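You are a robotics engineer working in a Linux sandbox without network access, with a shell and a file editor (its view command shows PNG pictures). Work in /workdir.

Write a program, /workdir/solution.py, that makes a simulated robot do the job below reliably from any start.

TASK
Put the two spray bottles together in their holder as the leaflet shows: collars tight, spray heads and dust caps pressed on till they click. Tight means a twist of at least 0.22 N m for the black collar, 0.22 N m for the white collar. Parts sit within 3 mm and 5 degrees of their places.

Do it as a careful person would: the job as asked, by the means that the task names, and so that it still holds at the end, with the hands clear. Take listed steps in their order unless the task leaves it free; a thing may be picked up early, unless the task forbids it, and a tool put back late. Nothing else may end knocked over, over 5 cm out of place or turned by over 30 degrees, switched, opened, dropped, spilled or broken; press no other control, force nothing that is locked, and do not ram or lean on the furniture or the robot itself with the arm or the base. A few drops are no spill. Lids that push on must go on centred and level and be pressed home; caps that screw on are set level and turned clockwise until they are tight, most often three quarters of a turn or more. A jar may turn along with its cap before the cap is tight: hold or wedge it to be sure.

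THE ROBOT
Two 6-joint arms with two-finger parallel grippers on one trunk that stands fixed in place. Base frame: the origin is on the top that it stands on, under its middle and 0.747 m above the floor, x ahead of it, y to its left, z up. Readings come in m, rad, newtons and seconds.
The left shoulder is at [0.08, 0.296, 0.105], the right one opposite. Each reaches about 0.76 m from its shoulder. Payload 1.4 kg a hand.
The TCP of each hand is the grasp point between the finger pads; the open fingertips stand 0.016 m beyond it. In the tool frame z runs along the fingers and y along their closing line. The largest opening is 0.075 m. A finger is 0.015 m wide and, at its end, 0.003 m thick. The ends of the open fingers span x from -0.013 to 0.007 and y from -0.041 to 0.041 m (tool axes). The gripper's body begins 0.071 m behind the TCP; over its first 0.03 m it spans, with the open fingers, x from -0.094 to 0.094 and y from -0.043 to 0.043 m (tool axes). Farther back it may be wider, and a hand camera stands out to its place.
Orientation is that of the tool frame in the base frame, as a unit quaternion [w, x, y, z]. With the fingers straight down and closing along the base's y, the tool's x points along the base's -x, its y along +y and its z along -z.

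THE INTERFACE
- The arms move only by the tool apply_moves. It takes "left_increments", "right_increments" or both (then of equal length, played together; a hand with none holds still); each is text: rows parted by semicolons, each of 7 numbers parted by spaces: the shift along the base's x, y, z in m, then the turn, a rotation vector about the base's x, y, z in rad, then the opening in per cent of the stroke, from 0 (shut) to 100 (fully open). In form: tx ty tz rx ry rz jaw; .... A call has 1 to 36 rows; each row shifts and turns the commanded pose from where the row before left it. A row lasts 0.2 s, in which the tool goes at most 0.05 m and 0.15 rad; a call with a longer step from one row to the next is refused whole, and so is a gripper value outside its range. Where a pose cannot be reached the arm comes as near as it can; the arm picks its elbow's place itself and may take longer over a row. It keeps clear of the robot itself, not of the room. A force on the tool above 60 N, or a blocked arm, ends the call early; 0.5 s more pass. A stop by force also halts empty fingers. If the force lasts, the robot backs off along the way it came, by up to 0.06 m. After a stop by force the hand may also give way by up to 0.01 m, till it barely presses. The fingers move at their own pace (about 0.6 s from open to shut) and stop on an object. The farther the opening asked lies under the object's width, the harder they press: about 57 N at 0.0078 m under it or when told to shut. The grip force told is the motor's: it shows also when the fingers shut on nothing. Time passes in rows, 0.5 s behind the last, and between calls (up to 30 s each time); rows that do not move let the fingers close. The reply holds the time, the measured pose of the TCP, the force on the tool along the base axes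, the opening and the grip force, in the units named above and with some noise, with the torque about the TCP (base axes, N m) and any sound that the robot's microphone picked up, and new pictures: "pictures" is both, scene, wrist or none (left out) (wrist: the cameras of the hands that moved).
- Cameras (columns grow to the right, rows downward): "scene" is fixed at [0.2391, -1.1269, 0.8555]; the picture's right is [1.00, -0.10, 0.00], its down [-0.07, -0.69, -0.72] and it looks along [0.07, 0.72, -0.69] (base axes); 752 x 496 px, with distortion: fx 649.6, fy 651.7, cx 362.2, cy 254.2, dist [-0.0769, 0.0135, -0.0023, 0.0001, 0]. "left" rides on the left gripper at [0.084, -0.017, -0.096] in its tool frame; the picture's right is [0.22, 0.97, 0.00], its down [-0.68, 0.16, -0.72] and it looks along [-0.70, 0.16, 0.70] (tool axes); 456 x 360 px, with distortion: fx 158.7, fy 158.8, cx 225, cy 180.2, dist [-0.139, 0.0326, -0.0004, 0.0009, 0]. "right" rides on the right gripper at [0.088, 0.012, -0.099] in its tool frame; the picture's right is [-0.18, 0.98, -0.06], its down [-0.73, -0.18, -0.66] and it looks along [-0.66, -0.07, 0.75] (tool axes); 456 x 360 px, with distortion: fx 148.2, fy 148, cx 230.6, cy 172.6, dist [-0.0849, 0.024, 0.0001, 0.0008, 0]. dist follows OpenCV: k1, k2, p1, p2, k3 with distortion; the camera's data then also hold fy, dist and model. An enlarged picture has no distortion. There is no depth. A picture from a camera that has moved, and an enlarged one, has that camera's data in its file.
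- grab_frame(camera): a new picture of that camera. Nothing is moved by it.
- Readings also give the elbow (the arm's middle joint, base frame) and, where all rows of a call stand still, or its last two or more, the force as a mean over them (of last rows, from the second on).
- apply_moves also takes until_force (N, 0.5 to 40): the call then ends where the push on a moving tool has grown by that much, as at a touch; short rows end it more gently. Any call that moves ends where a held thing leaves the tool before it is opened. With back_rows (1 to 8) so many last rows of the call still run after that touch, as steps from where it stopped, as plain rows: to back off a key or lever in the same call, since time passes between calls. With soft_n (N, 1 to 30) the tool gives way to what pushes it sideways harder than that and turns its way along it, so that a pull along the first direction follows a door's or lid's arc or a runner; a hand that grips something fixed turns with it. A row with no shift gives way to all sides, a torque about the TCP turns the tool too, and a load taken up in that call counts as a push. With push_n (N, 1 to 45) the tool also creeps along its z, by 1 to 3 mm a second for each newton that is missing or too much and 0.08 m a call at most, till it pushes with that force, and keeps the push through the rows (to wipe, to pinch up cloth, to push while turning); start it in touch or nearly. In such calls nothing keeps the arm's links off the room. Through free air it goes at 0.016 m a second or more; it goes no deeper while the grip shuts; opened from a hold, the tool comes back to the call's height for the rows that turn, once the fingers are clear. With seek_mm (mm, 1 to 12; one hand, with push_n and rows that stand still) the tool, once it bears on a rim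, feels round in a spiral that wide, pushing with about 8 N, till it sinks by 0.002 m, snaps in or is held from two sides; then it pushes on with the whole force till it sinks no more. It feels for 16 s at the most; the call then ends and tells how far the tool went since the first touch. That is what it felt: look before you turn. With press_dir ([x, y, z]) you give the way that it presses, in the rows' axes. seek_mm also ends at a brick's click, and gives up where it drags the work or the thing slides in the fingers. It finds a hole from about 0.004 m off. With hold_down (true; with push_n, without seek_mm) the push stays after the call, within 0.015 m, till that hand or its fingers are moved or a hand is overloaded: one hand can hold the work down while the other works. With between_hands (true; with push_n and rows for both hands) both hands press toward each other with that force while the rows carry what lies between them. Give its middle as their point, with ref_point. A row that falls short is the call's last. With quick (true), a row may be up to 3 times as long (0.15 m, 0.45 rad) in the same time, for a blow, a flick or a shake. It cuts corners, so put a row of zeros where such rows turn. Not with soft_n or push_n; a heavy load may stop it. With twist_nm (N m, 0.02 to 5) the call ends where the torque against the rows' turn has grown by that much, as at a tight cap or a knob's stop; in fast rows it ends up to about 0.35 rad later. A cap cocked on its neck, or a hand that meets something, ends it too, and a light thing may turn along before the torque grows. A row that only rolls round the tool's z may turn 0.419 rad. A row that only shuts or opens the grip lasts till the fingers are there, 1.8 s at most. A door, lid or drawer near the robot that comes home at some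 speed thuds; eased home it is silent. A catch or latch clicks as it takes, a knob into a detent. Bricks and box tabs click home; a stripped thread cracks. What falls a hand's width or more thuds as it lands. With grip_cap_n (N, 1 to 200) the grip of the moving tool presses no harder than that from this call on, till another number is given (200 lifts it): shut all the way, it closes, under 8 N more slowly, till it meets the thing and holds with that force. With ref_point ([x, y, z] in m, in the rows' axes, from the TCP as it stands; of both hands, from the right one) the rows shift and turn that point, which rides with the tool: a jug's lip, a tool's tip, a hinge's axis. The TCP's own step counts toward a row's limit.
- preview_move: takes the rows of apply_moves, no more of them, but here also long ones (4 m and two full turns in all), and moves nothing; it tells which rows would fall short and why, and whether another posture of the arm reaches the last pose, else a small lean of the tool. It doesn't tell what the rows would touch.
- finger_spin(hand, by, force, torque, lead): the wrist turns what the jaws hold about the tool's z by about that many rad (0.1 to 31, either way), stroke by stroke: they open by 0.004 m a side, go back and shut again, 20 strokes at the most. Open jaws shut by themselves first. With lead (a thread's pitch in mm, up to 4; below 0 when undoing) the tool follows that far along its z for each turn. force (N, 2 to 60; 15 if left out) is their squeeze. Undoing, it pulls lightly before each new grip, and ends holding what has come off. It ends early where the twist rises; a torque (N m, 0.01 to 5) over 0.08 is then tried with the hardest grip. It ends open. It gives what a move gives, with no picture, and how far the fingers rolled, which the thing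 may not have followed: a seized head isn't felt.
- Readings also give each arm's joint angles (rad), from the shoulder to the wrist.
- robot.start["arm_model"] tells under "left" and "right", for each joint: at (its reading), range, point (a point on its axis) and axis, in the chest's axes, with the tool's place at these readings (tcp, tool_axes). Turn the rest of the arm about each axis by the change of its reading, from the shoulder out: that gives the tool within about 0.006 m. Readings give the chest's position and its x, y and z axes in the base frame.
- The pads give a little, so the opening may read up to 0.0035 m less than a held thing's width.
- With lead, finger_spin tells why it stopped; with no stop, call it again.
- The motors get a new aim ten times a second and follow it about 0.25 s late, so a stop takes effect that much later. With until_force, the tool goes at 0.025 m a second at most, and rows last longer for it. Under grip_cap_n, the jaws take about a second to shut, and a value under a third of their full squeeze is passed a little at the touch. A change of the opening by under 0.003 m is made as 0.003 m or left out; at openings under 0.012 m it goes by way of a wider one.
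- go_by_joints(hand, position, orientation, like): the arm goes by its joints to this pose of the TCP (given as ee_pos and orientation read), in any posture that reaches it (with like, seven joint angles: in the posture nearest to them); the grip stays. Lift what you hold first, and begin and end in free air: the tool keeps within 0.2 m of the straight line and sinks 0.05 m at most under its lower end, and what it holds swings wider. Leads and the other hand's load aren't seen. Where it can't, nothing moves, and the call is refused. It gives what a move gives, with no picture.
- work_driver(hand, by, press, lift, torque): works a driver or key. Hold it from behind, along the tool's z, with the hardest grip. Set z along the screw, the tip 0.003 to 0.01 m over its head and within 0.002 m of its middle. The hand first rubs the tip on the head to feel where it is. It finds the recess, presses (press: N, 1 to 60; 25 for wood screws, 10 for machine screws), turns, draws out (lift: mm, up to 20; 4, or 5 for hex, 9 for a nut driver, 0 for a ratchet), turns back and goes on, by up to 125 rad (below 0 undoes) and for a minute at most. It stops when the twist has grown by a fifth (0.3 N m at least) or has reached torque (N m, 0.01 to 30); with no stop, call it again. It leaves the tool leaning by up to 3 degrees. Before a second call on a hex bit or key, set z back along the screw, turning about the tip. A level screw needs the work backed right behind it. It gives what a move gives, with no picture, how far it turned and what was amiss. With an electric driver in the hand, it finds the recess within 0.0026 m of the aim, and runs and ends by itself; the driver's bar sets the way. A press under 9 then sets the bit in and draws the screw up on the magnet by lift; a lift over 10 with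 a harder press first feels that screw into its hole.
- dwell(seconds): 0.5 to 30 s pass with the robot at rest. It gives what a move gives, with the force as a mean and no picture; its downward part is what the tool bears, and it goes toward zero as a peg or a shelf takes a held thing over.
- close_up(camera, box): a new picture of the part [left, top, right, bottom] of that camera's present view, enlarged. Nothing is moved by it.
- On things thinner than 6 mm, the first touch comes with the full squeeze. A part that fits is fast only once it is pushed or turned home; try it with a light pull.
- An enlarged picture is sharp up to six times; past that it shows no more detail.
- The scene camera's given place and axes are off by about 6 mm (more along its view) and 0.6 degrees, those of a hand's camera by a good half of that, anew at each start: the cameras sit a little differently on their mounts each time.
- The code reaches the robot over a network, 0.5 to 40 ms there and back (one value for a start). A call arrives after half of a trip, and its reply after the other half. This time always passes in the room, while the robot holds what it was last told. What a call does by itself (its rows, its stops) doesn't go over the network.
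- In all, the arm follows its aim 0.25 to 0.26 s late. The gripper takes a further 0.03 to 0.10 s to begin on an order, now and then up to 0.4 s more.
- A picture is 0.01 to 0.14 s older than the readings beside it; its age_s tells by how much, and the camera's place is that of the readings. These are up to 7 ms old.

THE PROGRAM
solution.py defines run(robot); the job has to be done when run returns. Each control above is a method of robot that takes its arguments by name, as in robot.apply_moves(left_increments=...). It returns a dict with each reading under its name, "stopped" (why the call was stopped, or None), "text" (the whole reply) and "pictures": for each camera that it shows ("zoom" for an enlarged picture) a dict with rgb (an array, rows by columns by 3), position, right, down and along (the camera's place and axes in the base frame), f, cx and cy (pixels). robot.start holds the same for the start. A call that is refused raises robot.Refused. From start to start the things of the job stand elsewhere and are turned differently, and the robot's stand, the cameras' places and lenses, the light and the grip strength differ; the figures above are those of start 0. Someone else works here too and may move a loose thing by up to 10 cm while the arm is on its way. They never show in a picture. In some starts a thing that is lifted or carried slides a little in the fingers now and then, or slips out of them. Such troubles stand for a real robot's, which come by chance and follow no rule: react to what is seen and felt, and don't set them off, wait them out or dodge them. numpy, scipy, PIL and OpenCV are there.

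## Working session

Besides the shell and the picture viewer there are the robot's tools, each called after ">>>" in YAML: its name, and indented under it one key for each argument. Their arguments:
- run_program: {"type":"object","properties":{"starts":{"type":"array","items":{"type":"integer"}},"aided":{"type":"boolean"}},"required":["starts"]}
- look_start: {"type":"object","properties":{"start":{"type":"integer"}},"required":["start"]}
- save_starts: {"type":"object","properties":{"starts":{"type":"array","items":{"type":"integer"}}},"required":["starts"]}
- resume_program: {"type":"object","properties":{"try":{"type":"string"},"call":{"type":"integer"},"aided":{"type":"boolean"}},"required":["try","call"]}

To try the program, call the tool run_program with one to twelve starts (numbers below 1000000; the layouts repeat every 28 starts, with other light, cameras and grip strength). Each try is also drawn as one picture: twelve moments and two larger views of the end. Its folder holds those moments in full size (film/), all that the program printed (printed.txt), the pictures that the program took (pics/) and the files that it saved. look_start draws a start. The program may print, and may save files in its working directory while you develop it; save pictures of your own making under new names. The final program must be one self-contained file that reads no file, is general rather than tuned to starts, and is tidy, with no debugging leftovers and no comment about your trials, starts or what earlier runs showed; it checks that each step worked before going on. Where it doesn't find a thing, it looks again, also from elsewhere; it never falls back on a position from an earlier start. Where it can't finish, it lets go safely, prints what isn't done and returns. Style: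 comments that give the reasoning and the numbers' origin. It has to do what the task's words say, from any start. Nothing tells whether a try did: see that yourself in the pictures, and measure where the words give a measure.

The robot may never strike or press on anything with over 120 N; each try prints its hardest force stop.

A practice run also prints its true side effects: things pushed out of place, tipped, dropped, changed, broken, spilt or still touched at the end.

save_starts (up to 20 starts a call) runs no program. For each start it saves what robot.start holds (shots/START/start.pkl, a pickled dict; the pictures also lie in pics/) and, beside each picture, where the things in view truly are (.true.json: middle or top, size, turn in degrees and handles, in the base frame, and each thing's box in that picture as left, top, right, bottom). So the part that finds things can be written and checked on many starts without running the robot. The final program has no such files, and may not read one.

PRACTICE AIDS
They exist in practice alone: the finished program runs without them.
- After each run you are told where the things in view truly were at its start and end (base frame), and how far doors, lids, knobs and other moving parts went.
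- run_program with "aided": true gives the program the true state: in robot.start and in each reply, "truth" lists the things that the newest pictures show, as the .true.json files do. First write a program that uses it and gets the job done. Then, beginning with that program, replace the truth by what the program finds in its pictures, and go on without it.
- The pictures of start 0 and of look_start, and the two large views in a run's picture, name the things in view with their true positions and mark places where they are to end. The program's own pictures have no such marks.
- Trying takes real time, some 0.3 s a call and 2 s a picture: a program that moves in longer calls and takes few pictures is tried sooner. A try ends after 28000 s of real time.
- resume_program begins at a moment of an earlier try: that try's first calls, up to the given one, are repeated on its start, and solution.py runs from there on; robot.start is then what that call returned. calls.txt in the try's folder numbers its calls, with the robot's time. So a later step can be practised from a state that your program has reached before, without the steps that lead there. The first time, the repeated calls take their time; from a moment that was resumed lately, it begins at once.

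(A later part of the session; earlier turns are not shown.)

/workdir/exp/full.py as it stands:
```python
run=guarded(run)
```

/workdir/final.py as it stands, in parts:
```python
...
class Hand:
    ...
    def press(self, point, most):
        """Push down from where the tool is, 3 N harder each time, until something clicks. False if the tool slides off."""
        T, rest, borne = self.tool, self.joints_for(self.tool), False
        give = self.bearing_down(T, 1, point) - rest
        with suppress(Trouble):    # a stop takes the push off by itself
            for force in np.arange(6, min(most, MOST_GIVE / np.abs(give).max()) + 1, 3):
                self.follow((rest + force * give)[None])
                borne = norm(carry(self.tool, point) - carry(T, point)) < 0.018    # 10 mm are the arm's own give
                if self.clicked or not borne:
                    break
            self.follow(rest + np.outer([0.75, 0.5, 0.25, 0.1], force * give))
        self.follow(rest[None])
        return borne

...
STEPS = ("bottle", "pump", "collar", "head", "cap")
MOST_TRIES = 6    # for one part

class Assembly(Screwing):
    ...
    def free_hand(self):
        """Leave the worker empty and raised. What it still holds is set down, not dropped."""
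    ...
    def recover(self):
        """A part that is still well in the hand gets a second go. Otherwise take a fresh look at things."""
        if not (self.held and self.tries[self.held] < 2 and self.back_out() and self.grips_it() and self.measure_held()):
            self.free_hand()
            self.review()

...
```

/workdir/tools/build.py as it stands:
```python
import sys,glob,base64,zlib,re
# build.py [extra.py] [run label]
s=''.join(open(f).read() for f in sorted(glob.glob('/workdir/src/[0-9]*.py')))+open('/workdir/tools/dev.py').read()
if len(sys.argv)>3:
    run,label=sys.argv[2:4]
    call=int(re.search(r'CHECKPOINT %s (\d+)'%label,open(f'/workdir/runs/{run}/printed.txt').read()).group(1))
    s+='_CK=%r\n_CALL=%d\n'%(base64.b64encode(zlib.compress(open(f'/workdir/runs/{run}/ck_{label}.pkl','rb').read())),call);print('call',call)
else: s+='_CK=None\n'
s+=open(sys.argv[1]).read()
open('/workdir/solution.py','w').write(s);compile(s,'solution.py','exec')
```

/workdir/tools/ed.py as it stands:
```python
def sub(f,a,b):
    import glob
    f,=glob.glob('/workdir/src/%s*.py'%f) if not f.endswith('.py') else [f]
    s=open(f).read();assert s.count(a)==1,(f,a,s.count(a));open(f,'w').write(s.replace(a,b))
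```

>>> run_program:
  starts: [253,262,276,257,268,259]
  aided: true

```text
start 253: the program ran to its end; ended at 118 s after 79 calls; force stops 0; side effects: none; picture: runs/040_start253/film.png
truly, at the start (base frame, m): amber glass bottle middle [0.241, 0.37, 0.044], turned 172.0 degrees; blue glass bottle middle [0.147, 0.423, 0.044], turned 106.0 degrees; black collar middle [0.291, -0.036, 0.008], turned -143.0 degrees; black spray head middle [0.273, 0.2, 0.005], turned -92.0 degrees; white collar middle [0.035, 0.159, 0.008], turned -87.0 degrees; white spray head middle [0.269, 0.487, 0.005], turned 41.0 degrees; clear dust cap middle [0.247, 0.098, 0.01], turned 96.0 degrees; leaflet middle [0.426, 0.21, 0.127], turned -94.0 degrees; pump rack middle [0.139, 0.032, 0.043], turned -106.0 degrees
truly, at the end (base frame, m): amber glass bottle middle [0.241, 0.37, 0.044], turned 172.0 degrees; black spray pump middle [0.147, 0.06, 0.059], turned -93.0 degrees; blue glass bottle middle [0.147, 0.423, 0.044], turned 106.0 degrees; white spray pump middle [0.131, 0.004, 0.059], turned -110.0 degrees; black collar middle [0.291, -0.036, 0.008], turned -143.0 degrees; black spray head middle [0.273, 0.2, 0.005], turned -92.0 degrees; grey dust cap middle [0.215, -0.179, 0.01], turned 152.0 degrees; white collar middle [0.035, 0.159, 0.008], turned -87.0 degrees; white spray head middle [0.269, 0.487, 0.005], turned 41.0 degrees; clear dust cap middle [0.247, 0.098, 0.01], turned 96.0 degrees; leaflet middle [0.426, 0.21, 0.127], turned -94.0 degrees; pump rack middle [0.139, 0.032, 0.043], turned -106.0 degrees

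start 262: the program ran to its end; ended at 101 s after 57 calls; force stops 0; side effects: none; picture: runs/040_start262/film.png
truly, at the start (base frame, m): amber glass bottle middle [0.38, -0.198, 0.039], turned 140.0 degrees; black spray pump middle [0.42, -0.384, 0.055], turned -83.0 degrees; blue glass bottle middle [0.154, -0.165, 0.039], turned 38.0 degrees; white spray pump middle [0.442, -0.438, 0.055], turned 127.0 degrees; black collar middle [0.55, -0.558, 0.004], turned -119.0 degrees; black spray head middle [0.101, -0.406, 0.001], turned -122.0 degrees; grey dust cap middle [0.261, -0.48, 0.006], turned -120.0 degrees; white collar middle [0.39, -0.316, 0.004], turned -16.0 degrees; white spray head middle [0.187, -0.407, 0.001], turned 135.0 degrees; clear dust cap middle [0.299, -0.26, 0.006], turned 88.0 degrees; pump rack middle [0.431, -0.411, 0.038], turned -68.0 degrees; leaflet middle [0.505, -0.094, 0.127], turned -62.0 degrees
truly, at the end (base frame, m): amber glass bottle middle [0.38, -0.198, 0.039], turned 140.0 degrees; black spray pump middle [0.42, -0.384, 0.055], turned -83.0 degrees; blue glass bottle middle [0.154, -0.165, 0.039], turned 38.0 degrees; white spray pump middle [0.442, -0.438, 0.055], turned 127.0 degrees; black collar middle [0.55, -0.558, 0.004], turned -119.0 degrees; black spray head middle [0.101, -0.406, 0.001], turned -122.0 degrees; grey dust cap middle [0.261, -0.48, 0.006], turned -120.0 degrees; white collar middle [0.39, -0.316, 0.004], turned -16.0 degrees; white spray head middle [0.187, -0.407, 0.001], turned 135.0 degrees; clear dust cap middle [0.299, -0.26, 0.006], turned 88.0 degrees; leaflet middle [0.505, -0.094, 0.127], turned -62.0 degrees

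start 276: the program ran to its end; ended at 163 s after 109 calls; force stops 0; side effects: none; picture: runs/040_start276/film.png
truly, at the start (base frame, m): amber glass bottle middle [0.219, -0.195, 0.038], turned -91.0 degrees; black spray pump middle [0.267, -0.365, 0.053], turned -141.0 degrees; blue glass bottle middle [0.035, -0.152, 0.038], turned -60.0 degrees; white spray pump middle [0.251, -0.308, 0.053], turned -16.0 degrees; black collar middle [0.067, -0.603, 0.002], turned 75.0 degrees; black spray head middle [0.239, -0.025, -0.001], turned 18.0 degrees; grey dust cap middle [0.044, -0.082, 0.004], turned 18.0 degrees; white collar middle [-0.055, -0.516, 0.002], turned 118.0 degrees; clear dust cap middle [0.171, -0.372, 0.004], turned -134.0 degrees; pump rack middle [0.259, -0.337, 0.037], turned -74.0 degrees; leaflet middle [0.47, -0.203, 0.116], turned -104.0 degrees
truly, at the end (base frame, m): amber glass bottle middle [0.219, -0.195, 0.038], turned -91.0 degrees; black spray pump middle [0.267, -0.365, 0.053], turned -141.0 degrees; blue glass bottle middle [0.035, -0.152, 0.038], turned -60.0 degrees; white spray pump middle [0.251, -0.308, 0.053], turned -16.0 degrees; black spray head middle [0.239, -0.025, -0.001], turned 18.0 degrees; grey dust cap middle [0.044, -0.082, 0.004], turned 18.0 degrees; white collar middle [-0.055, -0.516, 0.002], turned 118.0 degrees; clear dust cap middle [0.171, -0.372, 0.004], turned -134.0 degrees; leaflet middle [0.47, -0.203, 0.116], turned -104.0 degrees; pump rack middle [0.259, -0.337, 0.037], turned -74.0 degrees

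start 257: the program ran to its end; ended at 99 s after 68 calls; force stops 0; side effects: none; picture: runs/040_start257/film.png
truly, at the start (base frame, m): amber glass bottle middle [0.099, -0.127, 0.039], turned 135.0 degrees; black spray pump middle [0.416, -0.466, 0.054], turned 17.0 degrees; blue glass bottle middle [0.333, -0.294, 0.039], turned 99.0 degrees; white spray pump middle [0.415, -0.522, 0.054], turned -29.0 degrees; black collar middle [0.542, -0.54, 0.005], turned 130.0 degrees; black spray head middle [0.439, -0.681, 0.003], turned 32.0 degrees; grey dust cap middle [0.454, -0.288, 0.008], turned -29.0 degrees; white collar middle [0.155, -0.419, 0.005], turned -2.0 degrees; white spray head middle [0.653, -0.5, 0.003], turned 126.0 degrees; clear dust cap middle [0.379, -0.213, 0.008], turned -52.0 degrees; pump rack middle [0.415, -0.494, 0.039], turned -92.0 degrees; leaflet middle [0.514, -0.132, 0.126], turned -52.0 degrees
truly, at the end (base frame, m): amber glass bottle middle [0.099, -0.127, 0.039], turned 135.0 degrees; black spray pump middle [0.416, -0.466, 0.054], turned 17.0 degrees; blue glass bottle middle [0.333, -0.294, 0.039], turned 99.0 degrees; white spray pump middle [0.415, -0.522, 0.054], turned -29.0 degrees; black collar middle [0.542, -0.54, 0.005], turned 130.0 degrees; black spray head middle [0.439, -0.681, 0.003], turned 32.0 degrees; grey dust cap middle [0.454, -0.288, 0.008], turned -29.0 degrees; white collar middle [0.155, -0.419, 0.005], turned -2.0 degrees; white spray head middle [0.653, -0.5, 0.003], turned 126.0 degrees; clear dust cap middle [0.379, -0.213, 0.008], turned -52.0 degrees; leaflet middle [0.514, -0.132, 0.126], turned -52.0 degrees; pump rack middle [0.415, -0.494, 0.039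], turned -92.0 degrees

start 268: the program ran to its end; ended at 102 s after 67 calls; force stops 0; side effects: none; picture: runs/040_start268/film.png
truly, at the start (base frame, m): amber glass bottle middle [0.348, -0.19, 0.038], turned -136.0 degrees; black spray pump middle [0.431, -0.286, 0.053], turned 117.0 degrees; blue glass bottle middle [0.171, -0.187, 0.038], turned -16.0 degrees; white spray pump middle [0.474, -0.322, 0.053], turned -52.0 degrees; black collar middle [0.073, -0.166, 0.004], turned -131.0 degrees; black spray head middle [0.33, -0.386, 0.001], turned -133.0 degrees; grey dust cap middle [0.494, -0.568, 0.006], turned -22.0 degrees; white collar middle [0.283, -0.213, 0.004], turned -60.0 degrees; white spray head middle [0.44, -0.209, 0.001], turned 64.0 degrees; clear dust cap middle [0.131, -0.387, 0.006], turned -34.0 degrees; pump rack middle [0.452, -0.304, 0.037], turned -40.0 degrees; leaflet middle [0.455, -0.06, 0.122], turned -40.0 degrees
truly, at the end (base frame, m): amber glass bottle middle [0.348, -0.19, 0.038], turned -136.0 degrees; black spray pump middle [0.431, -0.286, 0.053], turned 117.0 degrees; blue glass bottle middle [0.171, -0.187, 0.038], turned -16.0 degrees; white spray pump middle [0.474, -0.322, 0.053], turned -52.0 degrees; black collar middle [0.073, -0.166, 0.004], turned -131.0 degrees; black spray head middle [0.33, -0.386, 0.001], turned -133.0 degrees; grey dust cap middle [0.494, -0.568, 0.006], turned -22.0 degrees; white collar middle [0.283, -0.213, 0.004], turned -60.0 degrees; clear dust cap middle [0.131, -0.387, 0.006], turned -34.0 degrees; pump rack middle [0.452, -0.304, 0.037], turned -40.0 degrees; leaflet middle [0.455, -0.06, 0.122], turned -40.0 degrees

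start 259: the program ran to its end; ended at 102 s after 70 calls; force stops 0; side effects: none; picture: runs/040_start259/film.png
truly, at the start (base frame, m): amber glass bottle middle [0.554, 0.338, 0.039], turned 110.0 degrees; black spray pump middle [0.109, 0.116, 0.055], turned 8.0 degrees; blue glass bottle middle [0.376, 0.452, 0.039], turned -56.0 degrees; white spray pump middle [0.153, 0.156, 0.055], turned 135.0 degrees; black collar middle [0.307, 0.166, 0.003], turned 174.0 degrees; black spray head middle [0.046, 0.149, 0.0], turned 107.0 degrees; grey dust cap middle [0.199, 0.429, 0.006], turned -146.0 degrees; white collar middle [0.446, 0.246, 0.003], turned 87.0 degrees; white spray head middle [0.17, 0.242, 0.0], turned 122.0 degrees; clear dust cap middle [0.211, 0.074, 0.006], turned 70.0 degrees
truly, at the end (base frame, m): amber glass bottle middle [0.554, 0.338, 0.039], turned 110.0 degrees; black spray pump middle [0.109, 0.116, 0.055], turned 8.0 degrees; blue glass bottle middle [0.376, 0.452, 0.039], turned -56.0 degrees; black collar middle [0.307, 0.166, 0.003], turned 174.0 degrees; black spray head middle [0.046, 0.149, 0.0], turned 107.0 degrees; grey dust cap middle [0.199, 0.429, 0.006], turned -146.0 degrees; white collar middle [0.446, 0.246, 0.003], turned 87.0 degrees; white spray head middle [0.17, 0.242, 0.0], turned 122.0 degrees; clear dust cap middle [0.211, 0.074, 0.006], turned 70.0 degrees; leaflet middle [0.534, 0.118, 0.117], turned -147.0 degrees; pump rack middle [0.131, 0.136, 0.038], turned -137.0 degrees
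```

```bash
cd /workdir && for s in 253 262 276 257 268 259; do echo == $s; awk '{print} /FOUND/{exit}' runs/040_start$s/printed.txt | grep -v leaflet | cut -c1-100 | tr '\n' ';'; echo; awk '/FOUND/{f=1} f' runs/040_start$s/printed.txt | grep -E "holder|CAL|CRASH|Error" | sed -E 's/.*holder \[f[0-9]+ //' | tr '\n' ' '; echo; done
```

```text
== 253
BLIND 1;#6 holder [f1 s0.21 sh0.99];#7 holder [f2 s0.41 sh0.96];#8 holder [f3 s0.18 sh0.24];#9 holder [f4 s0.16 sh0.38];#13 holder [f5 s0.29 sh1.00];#14 holder [f6 s0.19 sh0.96];#18 holder [f7 s0.25 sh0.98];#19 holder [f8 s0.16 sh0.49];#20 holder [f9 s0.16 sh1.00];#24 holder [f10 s0.20 sh0.34];#25 holder [f11 s0.17 sh0.85];#26 holder [f12 s0.12 sh0.80];#30 holder [f13 s0.78 sh0.96];#30 spotted [0.17 0.25 0.01] 1.468 0.999;FOUND 31 [0.17 0.25 0.01];
s0.73 sh1.00] s0.69 sh0.93] s0.78 sh0.69] s0.73 sh1.00] s0.85 sh0.81] s0.77 sh0.93] s0.81 sh1.00] s0.76 sh1.00] s0.80 sh1.00] s0.75 sh0.98] CAL 79 [0.17 0.23 0.01] 1.367458627583184 10 
== 262
BLIND 0;#6 holder [f1 s0.87 sh0.87];#6 spotted [ 0.23 -0.29  0.01] 2.134 0.999;FOUND 7 [ 0.23 -0.29  0.01];
s0.84 sh0.98] s0.89 sh0.89] s0.85 sh0.64] s0.72 sh0.39] s0.81 sh0.97] s0.65 sh0.46] s0.82 sh0.96] s0.81 sh0.93] s0.82 sh0.73] s0.85 sh0.67] s0.85 sh0.69] CAL 57 [ 0.24 -0.32  0.01] 2.16466556670833 10 
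== 276
BLIND 0;#6 holder [f1 s0.21 sh0.58];#7 holder None;#8 holder [f2 s0.33 sh0.57];#9 holder [f3 s0.22 sh1.00];#13 holder [f4 s0.20 sh0.73];#14 holder [f5 s0.32 sh0.63];#15 holder [f6 s0.11 sh0.88];#16 holder [f7 s0.14 sh0.10];#20 holder [f8 s0.05 sh0.37];#21 holder [f9 s0.20 sh1.00];#22 holder [f10 s0.28 sh1.00];#23 holder [f11 s0.48 sh0.38];#27 holder [f12 s0.52 sh0.52];#27 spotted [ 0.15 -0.16  0.01] 1.432 1.000;#28 holder [f13 s0.21 sh1.00];#29 holder [f14 s0.24 sh0.75];#30 holder [f15 s0.35 sh0.75];#34 holder [f16 s0.76 sh0.51];#34 spotted [ 0.14 -0.23  0.01] 1.440 1.000;#35 holder [f17 s0.20 sh0.73];#36 holder [f18 s0.19 sh1.00];#37 holder [f19 s0.22 sh1.00];#41 holder [f20 s0.23 sh1.00];#42 holder [f21 s0.83 sh0.52];#42 spotted [ 0.13 -0.23  0.01] 1.446 1.000;#43 holder [f22 s0.23 sh1.00];#47 holder [f23 s0.22 sh1.00];#48 holder [f24 s0.81 sh0.30];#49 holder [f25 s0.21 sh1.00];#50 holder [f26 s0.27 sh1.00];#54 holder [f27 s0.82 sh0.74];#54 spotted [ 0.14 -0.23  0.01] 1.449 1.000;FOUND 55 [ 0.14 -0.23  0.01];
s0.85 sh0.35] s0.81 sh0.86] s0.91 sh0.67] s0.85 sh0.69] s0.77 sh0.86] s0.72 sh0.86] s0.77 sh0.48] s0.83 sh0.76] s0.67 sh0.60] s0.84 sh0.76] s0.84 sh0.89] CAL 109 [ 0.13 -0.21  0.01] 1.4370327574179917 10 
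== 257
BLIND 1;#6 holder [f1 s0.27 sh0.92];#7 holder [f2 s0.29 sh0.97];#8 holder [f3 s0.83 sh0.53];#8 spotted [ 0.28 -0.34 -0.02] 2.348 0.998;#9 holder [f4 s0.11 sh0.13];#13 holder [f5 s0.24 sh0.98];#14 holder [f6 s0.85 sh0.59];#14 spotted [ 0.29 -0.35 -0.02] 2.352 0.999;#18 holder [f7 s0.23 sh1.00];#19 holder [f8 s0.88 sh1.00];#19 spotted [ 0.29 -0.34 -0.02] 2.348 0.999;FOUND 20 [ 0.29 -0.34  0.01];
s0.86 sh1.00] s0.80 sh0.99] s0.84 sh1.00] s0.78 sh0.93] s0.76 sh0.86] s0.86 sh0.91] s0.84 sh0.61] s0.87 sh1.00] s0.85 sh0.84] s0.86 sh0.84] CAL 68 [ 0.27 -0.35  0.01] 2.347721964013026 10 
== 268
BLIND 1;#6 holder [f1 s0.39 sh0.78];#7 holder [f2 s0.23 sh1.00];#11 holder [f3 s0.20 sh1.00];#12 holder [f4 s0.31 sh1.00];#13 holder [f5 s0.87 sh0.58];#13 spotted [ 0.27 -0.28 -0.01] 2.433 0.999;#17 holder [f6 s0.24 sh1.00];#18 holder [f7 s0.87 sh1.00];#18 spotted [ 0.28 -0.29 -0.01] 2.435 0.999;FOUND 19 [ 0.28 -0.29  0.01];
s0.84 sh0.99] s0.79 sh0.69] s0.92 sh0.52] s0.70 sh0.49] s0.80 sh0.99] s0.85 sh0.83] s0.80 sh0.99] s0.83 sh1.00] s0.77 sh0.68] s0.83 sh1.00] CAL 67 [ 0.25 -0.29  0.01] 2.43194760940506 10 
== 259
BLIND 0;#6 holder [f1 s0.20 sh0.98];#7 holder [f2 s0.79 sh0.47];#7 spotted [0.29 0.3  0.01] 0.641 1.000;#8 holder [f3 s0.92 sh0.10];#9 holder [f4 s0.12 sh0.74];#13 holder [f5 s0.83 sh0.68];#13 spotted [0.3  0.29 0.01] 0.645 0.998;#14 holder [f6 s0.43 sh0.99];#15 holder [f7 s0.20 sh1.00];#16 holder [f8 s0.25 sh0.86];#20 holder [f9 s0.87 sh0.99];#20 spotted [0.29 0.28 0.01] 0.647 0.999;FOUND 21 [0.29 0.28 0.01];
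s0.85 sh0.91] s0.81 sh0.86] s0.82 sh0.88] s0.81 sh0.66] s0.80 sh0.95] s0.88 sh0.98] s0.81 sh0.78] s0.81 sh0.99] s0.85 sh1.00] s0.84 sh0.67] CAL 70 [0.27 0.29 0.01] 0.6036975215841337 10 
```

```bash
cd /workdir && cat > /tmp/e.py <<'E'
exec(open('/workdir/tools/ed.py').read())
sub('90','MOST_TRIES = 6 ','MOST_TRIES = 8 ')
sub('90','''                with suppress(Trouble):
                    self.recover()''','''                with suppress(Trouble, self.robot.Refused):
                    self.recover()''')
sub('90','''    with suppress(Trouble):
        job.free_hand()''','''    with suppress(Trouble, robot.Refused):
        job.free_hand()''')
E
python /tmp/e.py; python tools/final.py; python tools/build.py exp/full.py; rm -rf src_041; cp -r src src_041; df -h /workdir | tail -1
```

```text
unused ['_', 'run']
undefined []
unused in edges {'eye'}
2665 lines, longest 164
/dev/vda        252G   14G   68G  18% /
```

>>> run_program:
  starts: [225,234,229,248,280,282,283,271]
  aided: true

```text
start 225: the program ran to its end; ended at 1425 s after 1126 calls; force stops 0; side effects: none; picture: runs/041_start225/film.png
truly, at the start (base frame, m): amber glass bottle middle [0.241, 0.37, 0.044], turned 172.0 degrees; black spray pump middle [0.147, 0.06, 0.059], turned -93.0 degrees; blue glass bottle middle [0.147, 0.423, 0.044], turned 106.0 degrees; white spray pump middle [0.131, 0.004, 0.059], turned -110.0 degrees; black collar middle [0.291, -0.036, 0.008], turned -143.0 degrees; black spray head middle [0.273, 0.2, 0.005], turned -92.0 degrees; grey dust cap middle [0.215, -0.179, 0.01], turned 152.0 degrees; white collar middle [0.035, 0.159, 0.008], turned -87.0 degrees; white spray head middle [0.269, 0.487, 0.005], turned 41.0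 degrees; clear dust cap middle [0.247, 0.098, 0.01], turned 96.0 degrees; leaflet middle [0.426, 0.21, 0.127], turned -94.0 degrees; pump rack middle [0.139, 0.032, 0.043], turned -106.0 degrees
truly, at the end (base frame, m): amber glass bottle middle [0.177, 0.269, 0.052], turned 108.0 degrees; blue glass bottle middle [0.164, 0.205, 0.052], turned -80.0 degrees; white spray pump middle [0.165, 0.205, 0.069], turned 105.0 degrees; black collar middle [0.177, 0.269, 0.098], turned -82.0 degrees; grey dust cap middle [0.177, 0.269, 0.12], turned 62.0 degrees; white collar middle [0.164, 0.205, 0.098], turned -58.0 degrees; white spray head middle [0.165, 0.205, 0.124], turned -41.0 degrees; clear dust cap middle [0.164, 0.205, 0.12], turned -123.0 degrees; pump rack middle [0.139, 0.032, 0.043], turned -106.0 degrees; leaflet middle [0.426, 0.21, 0.127], turned -94.0 degrees

start 234: the program ran to its end; ended at 1249 s after 1021 calls; force stops 0; side effects: none; picture: runs/041_start234/film.png
truly, at the start (base frame, m): amber glass bottle middle [0.38, -0.198, 0.039], turned 140.0 degrees; black spray pump middle [0.42, -0.384, 0.055], turned -83.0 degrees; blue glass bottle middle [0.154, -0.165, 0.039], turned 38.0 degrees; white spray pump middle [0.442, -0.438, 0.055], turned 127.0 degrees; black collar middle [0.55, -0.558, 0.004], turned -119.0 degrees; black spray head middle [0.101, -0.406, 0.001], turned -122.0 degrees; grey dust cap middle [0.261, -0.48, 0.006], turned -120.0 degrees; white collar middle [0.39, -0.316, 0.004], turned -16.0 degrees; white spray head middle [0.187, -0.407, 0.001], turned 135.0 degrees; clear dust cap middle [0.299, -0.26, 0.006], turned 88.0 degrees; pump rack middle [0.431, -0.411, 0.038], turned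 -68.0 degrees; leaflet middle [0.505, -0.094, 0.127], turned -62.0 degrees
truly, at the end (base frame, m): amber glass bottle middle [0.225, -0.287, 0.047], turned 103.0 degrees; blue glass bottle middle [0.263, -0.342, 0.047], turned -47.0 degrees; white spray pump middle [0.263, -0.342, 0.064], turned -160.0 degrees; black collar middle [0.225, -0.287, 0.094], turned -112.0 degrees; grey dust cap middle [0.225, -0.287, 0.115], turned 95.0 degrees; white collar middle [0.263, -0.342, 0.094], turned -112.0 degrees; white spray head middle [0.263, -0.342, 0.119], turned -161.0 degrees; clear dust cap middle [0.263, -0.342, 0.115], turned -158.0 degrees; pump rack middle [0.431, -0.411, 0.038], turned -68.0 degrees; leaflet middle [0.505, -0.094, 0.127], turned -62.0 degrees

start 229: the program ran to its end; ended at 1285 s after 966 calls; force stops 0; side effects: none; picture: runs/041_start229/film.png
truly, at the start (base frame, m): amber glass bottle middle [0.099, -0.127, 0.039], turned 135.0 degrees; black spray pump middle [0.416, -0.466, 0.054], turned 17.0 degrees; blue glass bottle middle [0.333, -0.294, 0.039], turned 99.0 degrees; white spray pump middle [0.415, -0.522, 0.054], turned -29.0 degrees; black collar middle [0.542, -0.54, 0.005], turned 130.0 degrees; black spray head middle [0.439, -0.681, 0.003], turned 32.0 degrees; grey dust cap middle [0.454, -0.288, 0.008], turned -29.0 degrees; white collar middle [0.155, -0.419, 0.005], turned -2.0 degrees; white spray head middle [0.653, -0.5, 0.003], turned 126.0 degrees; clear dust cap middle [0.379, -0.213, 0.008], turned -52.0 degrees; pump rack middle [0.415, -0.494, 0.039], turned -92.0 degrees; leaflet middle [0.514, -0.132, 0.126], turned -52.0 degrees
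truly, at the end (base frame, m): amber glass bottle middle [0.26, -0.327, 0.047], turned 9.0 degrees; black spray pump middle [0.26, -0.328, 0.063], turned -162.0 degrees; blue glass bottle middle [0.304, -0.374, 0.047], turned 39.0 degrees; white spray pump middle [0.304, -0.375, 0.063], turned 148.0 degrees; black collar middle [0.26, -0.327, 0.091], turned 170.0 degrees; black spray head middle [0.194, -0.276, 0.003], turned 57.0 degrees; grey dust cap middle [0.454, -0.288, 0.008], turned -29.0 degrees; white collar middle [0.304, -0.374, 0.091], turned 58.0 degrees; white spray head middle [0.304, -0.375, 0.115], turned 147.0 degrees; clear dust cap middle [0.304, -0.374, 0.112], turned 161.0 degrees; pump rack middle [0.415, -0.494, 0.039], turned -92.0 degrees; leaflet middle [0.514, -0.132, 0.126], turned -52.0 degrees

start 248: the program ran to its end; ended at 1876 s after 1416 calls; force stops 0; side effects: none; picture: runs/041_start248/film.png
truly, at the start (base frame, m): amber glass bottle middle [0.219, -0.195, 0.038], turned -91.0 degrees; black spray pump middle [0.267, -0.365, 0.053], turned -141.0 degrees; blue glass bottle middle [0.035, -0.152, 0.038], turned -60.0 degrees; white spray pump middle [0.251, -0.308, 0.053], turned -16.0 degrees; black collar middle [0.067, -0.603, 0.002], turned 75.0 degrees; black spray head middle [0.239, -0.025, -0.001], turned 18.0 degrees; grey dust cap middle [0.044, -0.082, 0.004], turned 18.0 degrees; white collar middle [-0.055, -0.516, 0.002], turned 118.0 degrees; white spray head middle [0.135, -0.533, -0.001], turned 27.0 degrees; clear dust cap middle [0.171, -0.372, 0.004], turned -134.0 degrees; pump rack middle [0.259, -0.337, 0.037], turned -74.0 degrees; leaflet middle [0.47, -0.203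, 0.116], turned -104.0 degrees
truly, at the end (base frame, m): amber glass bottle middle [0.142, -0.178, 0.046], turned 60.0 degrees; blue glass bottle middle [0.169, -0.085, 0.013], turned 22.0 degrees; white spray pump middle [0.163, -0.069, 0.013], turned -157.0 degrees; black collar middle [0.142, -0.178, 0.092], turned 104.0 degrees; grey dust cap middle [0.142, -0.178, 0.114], turned 103.0 degrees; white collar middle [0.151, -0.042, 0.013], turned -158.0 degrees; white spray head middle [0.142, -0.018, 0.013], turned 21.0 degrees; clear dust cap middle [0.075, 0.104, 0.004], turned 22.0 degrees; leaflet middle [0.47, -0.203, 0.116], turned -104.0 degrees; pump rack middle [0.258, -0.336, 0.037], turned -74.0 degrees

start 280: the program ran to its end; ended at 1166 s after 964 calls; force stops 0; side effects: none; picture: runs/041_start280/film.png
truly, at the start (base frame, m): amber glass bottle middle [0.189, -0.432, 0.038], turned 28.0 degrees; black spray pump middle [0.431, -0.431, 0.053], turned 37.0 degrees; blue glass bottle middle [0.21, -0.073, 0.038], turned -161.0 degrees; white spray pump middle [0.474, -0.47, 0.053], turned -174.0 degrees; black collar middle [0.457, -0.245, 0.003], turned 51.0 degrees; black spray head middle [0.339, -0.211, 0.0], turned 37.0 degrees; grey dust cap middle [0.4, -0.533, 0.006], turned 1.0 degrees; white collar middle [0.132, -0.253, 0.003], turned -91.0 degrees; white spray head middle [0.56, -0.51, 0.0], turned 13.0 degrees; clear dust cap middle [0.628, -0.652, 0.006], turned 5.0 degrees; pump rack middle [0.452, -0.451, 0.037], turned -43.0 degrees
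truly, at the end (base frame, m): amber glass bottle middle [0.309, -0.322, 0.046], turned 12.0 degrees; blue glass bottle middle [0.357, -0.363, 0.046], turned -146.0 degrees; white spray pump middle [0.357, -0.363, 0.063], turned -173.0 degrees; black collar middle [0.309, -0.322, 0.092], turned 44.0 degrees; grey dust cap middle [0.309, -0.322, 0.113], turned 145.0 degrees; white collar middle [0.357, -0.363, 0.092], turned 166.0 degrees; white spray head middle [0.357, -0.363, 0.117], turned 35.0 degrees; clear dust cap middle [0.357, -0.363, 0.113], turned -172.0 degrees; pump rack middle [0.452, -0.451, 0.037], turned -43.0 degrees; leaflet middle [0.568, -0.132, 0.119], turned -57.0 degrees

start 282: the program ran to its end; ended at 1249 s after 1021 calls; force stops 0; side effects: none; picture: runs/041_start282/film.png
truly, at the start (base frame, m): amber glass bottle middle [0.191, -0.049, 0.04], turned -170.0 degrees; black spray pump middle [0.436, -0.347, 0.055], turned -150.0 degrees; blue glass bottle middle [0.287, -0.106, 0.04], turned 71.0 degrees; white spray pump middle [0.412, -0.295, 0.055], turned 140.0 degrees; black collar middle [0.364, -0.354, 0.006], turned 54.0 degrees; black spray head middle [0.087, -0.144, 0.003], turned -121.0 degrees; grey dust cap middle [0.279, -0.336, 0.008], turned -130.0 degrees; white collar middle [0.36, -0.163, 0.006], turned -153.0 degrees; white spray head middle [0.312, -0.429, 0.003], turned 158.0 degrees; clear dust cap middle [0.226, -0.357, 0.008], turned -32.0 degrees; pump rack middle [0.424, -0.321, 0.039], turned -65.0 degrees; leaflet middle [0.517, -0.102, 0.126], turned -47.0 degrees
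truly, at the end (base frame, m): amber glass bottle middle [0.207, -0.216, 0.048], turned 159.0 degrees; blue glass bottle middle [0.25, -0.262, 0.048], turned 49.0 degrees; white spray pump middle [0.25, -0.263, 0.064], turned -35.0 degrees; black collar middle [0.207, -0.216, 0.093], turned -74.0 degrees; grey dust cap middle [0.207, -0.216, 0.114], turned 166.0 degrees; white collar middle [0.25, -0.262, 0.093], turned -169.0 degrees; white spray head middle [0.25, -0.263, 0.117], turned -156.0 degrees; clear dust cap middle [0.25, -0.262, 0.114], turned 171.0 degrees; pump rack middle [0.423, -0.322, 0.039], turned -65.0 degrees; leaflet middle [0.517, -0.102, 0.126], turned -47.0 degrees

start 283: the program ran to its end; ended at 1327 s after 1083 calls; force stops 1, the hardest at 60 N; side effects: none; picture: runs/041_start283/film.png
truly, at the start (base frame, m): amber glass bottle middle [0.329, 0.358, 0.039], turned 59.0 degrees; black spray pump middle [0.124, 0.14, 0.054], turned 94.0 degrees; blue glass bottle middle [0.556, 0.395, 0.039], turned 95.0 degrees; white spray pump middle [0.158, 0.186, 0.054], turned -53.0 degrees; black collar middle [0.375, 0.465, 0.004], turned -169.0 degrees; black spray head middle [0.006, 0.166, 0.002], turned -7.0 degrees; grey dust cap middle [0.269, 0.08, 0.007], turned -35.0 degrees; white collar middle [0.236, 0.38, 0.004], turned -67.0 degrees; white spray head middle [0.276, 0.455, 0.002], turned 153.0 degrees; clear dust cap middle [0.059, 0.072, 0.007], turned 34.0 degrees; leaflet middle [0.526, 0.056, 0.128], turned -139.0 degrees; pump rack middle [0.141, 0.163, 0.038], turned -126.0 degrees
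truly, at the end (base frame, m): amber glass bottle middle [0.285, 0.295, 0.047], turned -178.0 degrees; black spray pump middle [0.286, 0.295, 0.063], turned 26.0 degrees; blue glass bottle middle [0.238, 0.25, 0.047], turned -122.0 degrees; white spray pump middle [0.238, 0.25, 0.063], turned -127.0 degrees; black collar middle [0.285, 0.295, 0.092], turned 164.0 degrees; grey dust cap middle [0.285, 0.295, 0.113], turned 133.0 degrees; white collar middle [0.238, 0.25, 0.092], turned -105.0 degrees; white spray head middle [0.239, 0.25, 0.117], turned 92.0 degrees; clear dust cap middle [0.238, 0.25, 0.113], turned -171.0 degrees; pump rack middle [0.141, 0.163, 0.038], turned -126.0 degrees; leaflet middle [0.526, 0.056, 0.128], turned -139.0 degrees

start 271: the program ran to its end; ended at 1264 s after 995 calls; force stops 0; side effects: none; picture: runs/041_start271/film.png
truly, at the start (base frame, m): amber glass bottle middle [0.313, -0.251, 0.041], turned 149.0 degrees; black spray pump middle [0.405, -0.395, 0.056], turned 62.0 degrees; blue glass bottle middle [0.071, -0.143, 0.041], turned -124.0 degrees; white spray pump middle [0.458, -0.418, 0.056], turned -49.0 degrees; black collar middle [0.397, -0.217, 0.006], turned -106.0 degrees; black spray head middle [0.254, -0.464, 0.003], turned 118.0 degrees; grey dust cap middle [0.157, -0.415, 0.009], turned 100.0 degrees; white collar middle [0.337, -0.629, 0.006], turned 11.0 degrees; white spray head middle [0.288, -0.098, 0.003], turned 56.0 degrees; clear dust cap middle [0.158, -0.308, 0.009], turned -2.0 degrees; pump rack middle [0.431, -0.407, 0.04], turned -24.0 degrees; leaflet middle [0.489, -0.122, 0.132], turned -58.0 degrees
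truly, at the end (base frame, m): amber glass bottle middle [0.218, -0.25, 0.049], turned -163.0 degrees; blue glass bottle middle [0.25, -0.306, 0.049], turned -151.0 degrees; white spray pump middle [0.25, -0.306, 0.066], turned -125.0 degrees; black collar middle [0.218, -0.25, 0.095], turned -22.0 degrees; grey dust cap middle [0.218, -0.25, 0.116], turned 150.0 degrees; white collar middle [0.25, -0.306, 0.095], turned 78.0 degrees; white spray head middle [0.251, -0.306, 0.12], turned 17.0 degrees; clear dust cap middle [0.25, -0.306, 0.116], turned -166.0 degrees; pump rack middle [0.431, -0.407, 0.04], turned -24.0 degrees; leaflet middle [0.489, -0.122, 0.132], turned -58.0 degrees
```

```bash
cd /workdir; python tools/sum.py 041 | sed -E 's/s{8,}/s8+/g' | cut -c1-900
```

```text
041_start225 ssssss B0_151(l5). B1_185(l5).. P0_233(l30). P1_293(l25). C0_348(l10).....c[T0.36] B0_555. C1_576(l5).c[T0.33] B1_732. H0_760(l25).!sn15 H1_803(l20).!sn15 K0_845(l-40>)(l25)..!sn6.000 K1_992(r90).....!sn6 <Both spray bottles are together.> <real 1804 cpu 221 MB 372> 

041_start229 sssss B0_121(r0). B1_158(r0).. P0_208(r25). P1_270(r20). C0_334(r25).c[T0.38] B0_475. C1_500(r5).c[T0.42] B1_644. H0_667(r25).c!th <black head has not stayed on> H0_752s <no grasp takes black head to its place> H0_766 <no grasp takes black head to its place> H0_773 <no grasp takes black head to its place> H0_778 <no grasp takes black head to its place> H0_783 <no grasp takes black head to its place>m H0_789 <no grasp takes black head to its place> H0_796 <no grasp takes black head to its place> H1_803(r45>)(r5).!sn42 K1_883(r65)..m!sn18 <black head, grey cap> <real 1704 cpu 298 MB 354> 

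041_start234 sss B0_106(r0). B1_143(r5). P0_180(r20). P1_242(r25). C0_305(r20).c[T0.37] B0_453. C1_479(r10)..c[T0.40] B1_626. H0_650(r-35>)(r15)!sn. H1_711(r10)!sn. K0_749(r60>)(l70)...6!sn9 K1_927(r55)...!sn6 <Both spray bottles are together.> <real 1719 cpu 180 MB 355> 

041_start248 s8+ B0_172(r5). B1_209(l35).... P0_312(r25). P1_373(l60) <fingers have not got white pump> P1_399(l60). C0_466(r0).c[T0.34] B0_625. C1_651(r15)... <arm was stopped on its way (a row fell short)> C1_725(r10)c[T0.35] B1_879. H0_903(r10)!sn. H1_940(r25)!sn. K0_982(l60).6!sn18 K1_1055(r75>) <arm was stopped (a row fell short)> K1_1070(r-65>)(l65).............. <clear cap does not go in> B1_1358s <no grasp takes blue bottle to its place> B1_1370 <no grasp takes blue bottle to its place> B1_1376 <no grasp takes blue bottle to its place> B1_1382 <no grasp takes blue bottle to its place> B1_1388 <no grasp takes blue bottle to its place> B1_1394 <no grasp takes blue bottle to its place> B1_1401 <no grasp takes blue bottle to its place> B1_1408 <no grasp takes blue bottle to its place> <blue bottle, clear cap> <real 2328 cpu 395 MB 355> 

041_start271 ss B0_87(r5). B1_123(r5). P0_160(r25). P1_220(r25). C0_284(r5).c[T0.35] B0_440. C1_462(r15).c[T0.39] B1_618. H0_642(r15).!sn30 H1_693(r10).!sn36 K0_745(r-65>)(r55).!sn12 K1_847 <fingers cannot get at clear cap> K1_854ss(r0>)(r-45)..!sn9 <Both spray bottles are together.> <real 1700 cpu 197 MB 352> 

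041_start280 sssss B0_124(r0). B1_161(r0). P0_199(r20). P1_257(r25). C0_320(r5).c[T0.33] B0_447. C1_473(r-20).c[T0.40] B1_613. H0_638(r5).!sn24 H1_683 <no grasp takes white head to its place> H1_689s(r20).!sn18 K0_743(r110>)(r60)..!sn18 K1_856(r135>)(r60).!sn15 <Both spray bottles are together.> <real 1559 cpu 182 MB 353> 

041_start282 ssssss B0_189(r0). B1_227(r0). P0_264(r20). P1_321(r25). C0_375(r-15).c[T0.34] B0_509. C1_534(r10).c <a pose is out of reach> B1_666. C1_692(r5)c[T0.37] B1_731. H0_756(r15).!sn36 H1_804(r10).!sn42 K0_849(r75>)(r55).!sn39 K1_948(r55).!sn39 <Both spray bottles are together.> <real 1759 cpu 214 MB 354> 

041_start283 ssssss B0_136(l5). B1_177(l20). P0_222(l25). P1_282(l25). C0_342(l10).c[T0.42] B0_506. C1_534(l10).c <a pose is out of reach> B1_660. C1_688(l10)c[T0.54] B1_765. H0_793(l10).!sn H1_837(l10).6!sn42 K0_880(l80)....!sn15 K1_983(l60)...!sn18 <Both spray bottles are together.> <real 1929 cpu 193 MB 354> 
```

```bash
cd /workdir && awk '/CHECKPOINT head0/{f=1} /CHECKPOINT head1/{f=0} f' runs/041_start229/printed.txt | grep -vE "lower|press |stops so far|twist|presented|holder \[|fingers \[" | cut -c1-170 | head -90
```

```text
CHECKPOINT head0_667 667 real 1141
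#669 see black head [f120 s0.68 sh1.00] [ 0.26 -0.09  1.89  0.01] [f121 s0.58 sh1.00] [0.08 0.02 1.12 0.04] [ 428.1  -683.68    1.82]
#669 lead 0.166
#669 plan black head right goal 1 tilt 25 w 0.014 costs [0.21 0.09 0.22 0.  ] play 0.012
#671 see black head [f122 s0.71 sh1.00] [ 0.1  -0.34 -0.02  0.65] [ 428.2  -684.02    1.8 ]
#676 see black head [f123 s0.64 sh1.00] [-0.05 -0.96  0.68  0.24] [ 428.15 -684.98    2.48]
#681 held black head [f124 s0.66 sh0.62] [ 0.71 -0.18  0.2  -0.17 -1.3   0.06] w 13.000
#684 held black head [f125 s0.74 sh0.62] [ 0.02 -0.06  0.02 -0.17 -0.66  0.07] w 13.000
#685 see amber bottle [f126 s0.48 sh0.82] [ 0.29 -0.19  0.1  -0.1 ] [ 251.24 -331.66    6.86]
#686 pinpoint [f127 s0.44 sh1.00] [-0.71 -0.37 -0.12]
#699 held black head [f128 s0.73 sh0.62] [ 0.    0.01 -0.01  0.15  0.59 -0.07] w 13.000
#699 LEFT black head 7.415 [ 2.2  -0.6   7.47] [0. 0. 0.] False
#710    >> apply_moves right hand out of reach, approached as far as the arm can: row 1 (row 1: the arm would meet the robot's body; short by 0.004 m and 0.017 rad)
#710 renew
#713 held black head [f129 s0.71 sh0.60] [-0.    0.   -0.03  0.85 -0.43 -0.4 ] w 12.800
#716 see amber bottle [f130 s0.48 sh0.77] [-1.77 -1.15  8.12 -2.62] [f131 s0.48 sh0.77] [-2.21 -0.99  0.55 -0.46] [ 249.47 -332.81   14.98]
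#716 caught True
#720 pressing 0.771 right [-0.17 -0.27  1.99  1.26  1.57  0.01] [ 0.17 -0.03 -0.98]
#722 see amber bottle [f132 s0.48 sh0.67] [-1.99 -1.57  0.17 -0.13] [ 249.25 -333.23    7.03]
#734 touch 5.618
#741    >> apply_moves heard: thud
#745 see black head [f133 s0.17 sh1.00] [-2.86  5.08 -0.88  0.37] [ 246.39 -328.15  110.48]
#747 see black head [f134 s0.12 sh1.00] [-6.45 -4.12 -1.48  0.39] [ 242.8  -337.35  109.88]
#749 see black head [f135 s0.15 sh1.00] [ 1.19  7.18 -0.6   0.21] [ 250.44 -326.05  110.76]
black head: the black head has not stayed on
#749 TROUBLE TRUE [0.194, -0.276, 0.003] z[-0.004, 0.01] yaw 57 tilt 180
#751 see amber bottle [f136 s0.48 sh0.68] [ 0.46  0.41  0.65 -0.41] [ 249.46 -329.92    8.4 ]
#752 see blue bottle [f137 s0.48 sh0.82] [-0.35 -1.36  0.67 -0.22] [ 292.88 -376.95    8.41]
CHECKPOINT head0_752 752 real 1236
#761 is black head [f139 s0.51 sh1.00]
#761 found black head [ 183.72 -278.44    7.55] [ 0. -0. -1.] TRUE [0.194, -0.276, 0.003] z[-0.004, 0.01] yaw 57 tilt 180
#761 scan 0 []
#763 see black head [f140 s0.70 sh1.00] [ 0.91 -0.22 -1.34  0.38] [f141 s0.51 sh1.00] [ 0.96 -0.27 -0.53  0.08] [ 184.63 -278.66   13.06]
#763 lead 0.135
black head: no grasp takes the black head to its place
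#763 TROUBLE TRUE [0.194, -0.276, 0.003] z[-0.004, 0.01] yaw 57 tilt 180
#765 see amber bottle [f142 s0.45 sh0.81] [ 0.55  0.22  0.01 -1.2 ] [ 249.55 -330.11    7.75]
#766 see blue bottle [f143 s0.49 sh0.55] [ 0.33 -1.98 -0.57  1.3 ] [ 293.56 -377.56    7.17]
CHECKPOINT head0_766 766 real 1283
#768 see black head [f144 s0.67 sh1.00] [-0.68 -0.06  0.51 -0.24] [f145 s0.44 sh1.00] [-0.64 -0.09  1.26 -0.6 ] [ 183.95 -278.72   13.56]
#768 lead 0.167
black head: no grasp takes the black head to its place
#768 TROUBLE TRUE [0.194, -0.276, 0.003] z[-0.004, 0.01] yaw 57 tilt 180
#770 see amber bottle [f146 s0.46 sh0.81] [ 0.74  0.63 -0.47 -0.37] [ 249.73 -329.69    7.28]
#771 see blue bottle [f147 s0.58 sh0.12] [-1.46 -0.63  0.12  0.06] [ 291.77 -376.21    7.86]
#773 see blue bottle [f148 s0.37 sh0.82] [-0.34 -0.89  0.9   0.57] [ 292.89 -376.48    8.65]
CHECKPOINT head0_773 773 real 1310
#775 see black head [f149 s0.74 sh1.00] [-0.46 -0.16 -1.1   0.25] [f150 s0.55 sh1.00] [-0.49 -0.21 -0.01  0.01] [ 183.49 -278.88   12.46]
#775 lead 0.131
black head: no grasp takes the black head to its place
#775 TROUBLE TRUE [0.194, -0.276, 0.003] z[-0.004, 0.01] yaw 57 tilt 180
#777 see amber bottle [f151 s0.47 sh0.73] [ 0.33  0.19 -0.08 -0.26] [ 249.33 -330.13    7.66]
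#778 see blue bottle [f152 s0.36 sh0.23] [-4.62 -1.35  2.79 -0.6 ] [ 288.61 -376.93   10.53]
CHECKPOINT head0_778 778 real 1339
#780 see black head [f153 s0.71 sh1.00] [ 0.61  0.96 -0.21  0.14] [f154 s0.62 sh1.00] [0.73 1.12 0.6  0.03] [ 184.09 -277.92   12.25]
#780 lead 0.029
black head: no grasp takes the black head to its place
#780 TROUBLE TRUE [0.194, -0.276, 0.003] z[-0.004, 0.01] yaw 57 tilt 180
#782 see amber bottle [f155 s0.43 sh0.81] [ 1.47  0.5  -0.66  0.72] [ 250.47 -329.83    7.08]
#783 see blue bottle [f156 s0.37 sh0.80] [ 0.76 -1.44 -0.74  1.15] [ 294.   -377.02    7.  ]
CHECKPOINT head0_783 783 real 1364
#785 see black head [f157 s0.67 sh1.00] [-0.87 -0.87  0.32  0.37] [f158 s0.56 sh1.00] [-0.7  -0.57  1.01  0.15] [ 183.22 -278.79   12.57]
#785 lead 0.050
black head: no grasp takes the black head to its place
#785 TROUBLE TRUE [0.194, -0.276, 0.003] z[-0.004, 0.01] yaw 57 tilt 180
#787 see amber bottle [f159 s0.40 sh0.55] [ 0.85  2.26 -3.54  1.55] [ 249.85 -328.06    4.21]
#787 margin 0.012
#789 see blue bottle [f160 s0.51 sh0.33] [-1.21 -2.72  1.46 -0.24] [ 292.02 -378.3     9.2 ]
CHECKPOINT head0_789 789 real 1430
#791 see black head [f161 s0.78 sh1.00] [ 0.74 -0.01  0.72 -0.39] [f162 s0.56 sh1.00] [ 0.78  0.05  1.45 -0.63] [ 183.97 -278.8    13.29]
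#791 lead 0.161
black head: no grasp takes the black head to its place
#791 TROUBLE TRUE [0.194, -0.276, 0.003] z[-0.004, 0.01] yaw 57 tilt 180
#793 see amber bottle [f163 s0.44 sh0.66] [ 0.19  0.11  0.14 -0.72] [ 249.18 -330.21    7.88]
#794 see blue bottle None
#796 see blue bottle [f164 s0.42 sh0.82] [-0.08 -0.74  0.9  -0.17] [ 293.15 -376.33    8.64]
CHECKPOINT head0_796 796 real 1464
#798 see black head [f165 s0.74 sh1.00] [-0.1  -0.03  0.46 -0.15] [f166 s0.51 sh1.00] [-0.06 -0.02  1.18 -0.46] [ 183.87 -278.82   13.75]
#798 lead 0.168
black head: no grasp takes the black head to its place
#798 TROUBLE TRUE [0.194, -0.276, 0.003] z[-0.004, 0.01] yaw 57 tilt 180
#800 see amber bottle [f167 s0.41 sh0.81] [ 1.14  0.86  0.   -0.65] [ 250.14 -329.46    7.75]
#801 see blue bottle [f168 s0.70 sh0.04] [-1.18 -0.05 -0.    0.  ] [ 292.05 -375.64    7.74]
#803 see blue bottle [f169 s0.42 sh0.82] [-0.25 -1.46  1.19  0.12] [ 292.98 -377.04    8.93]
```

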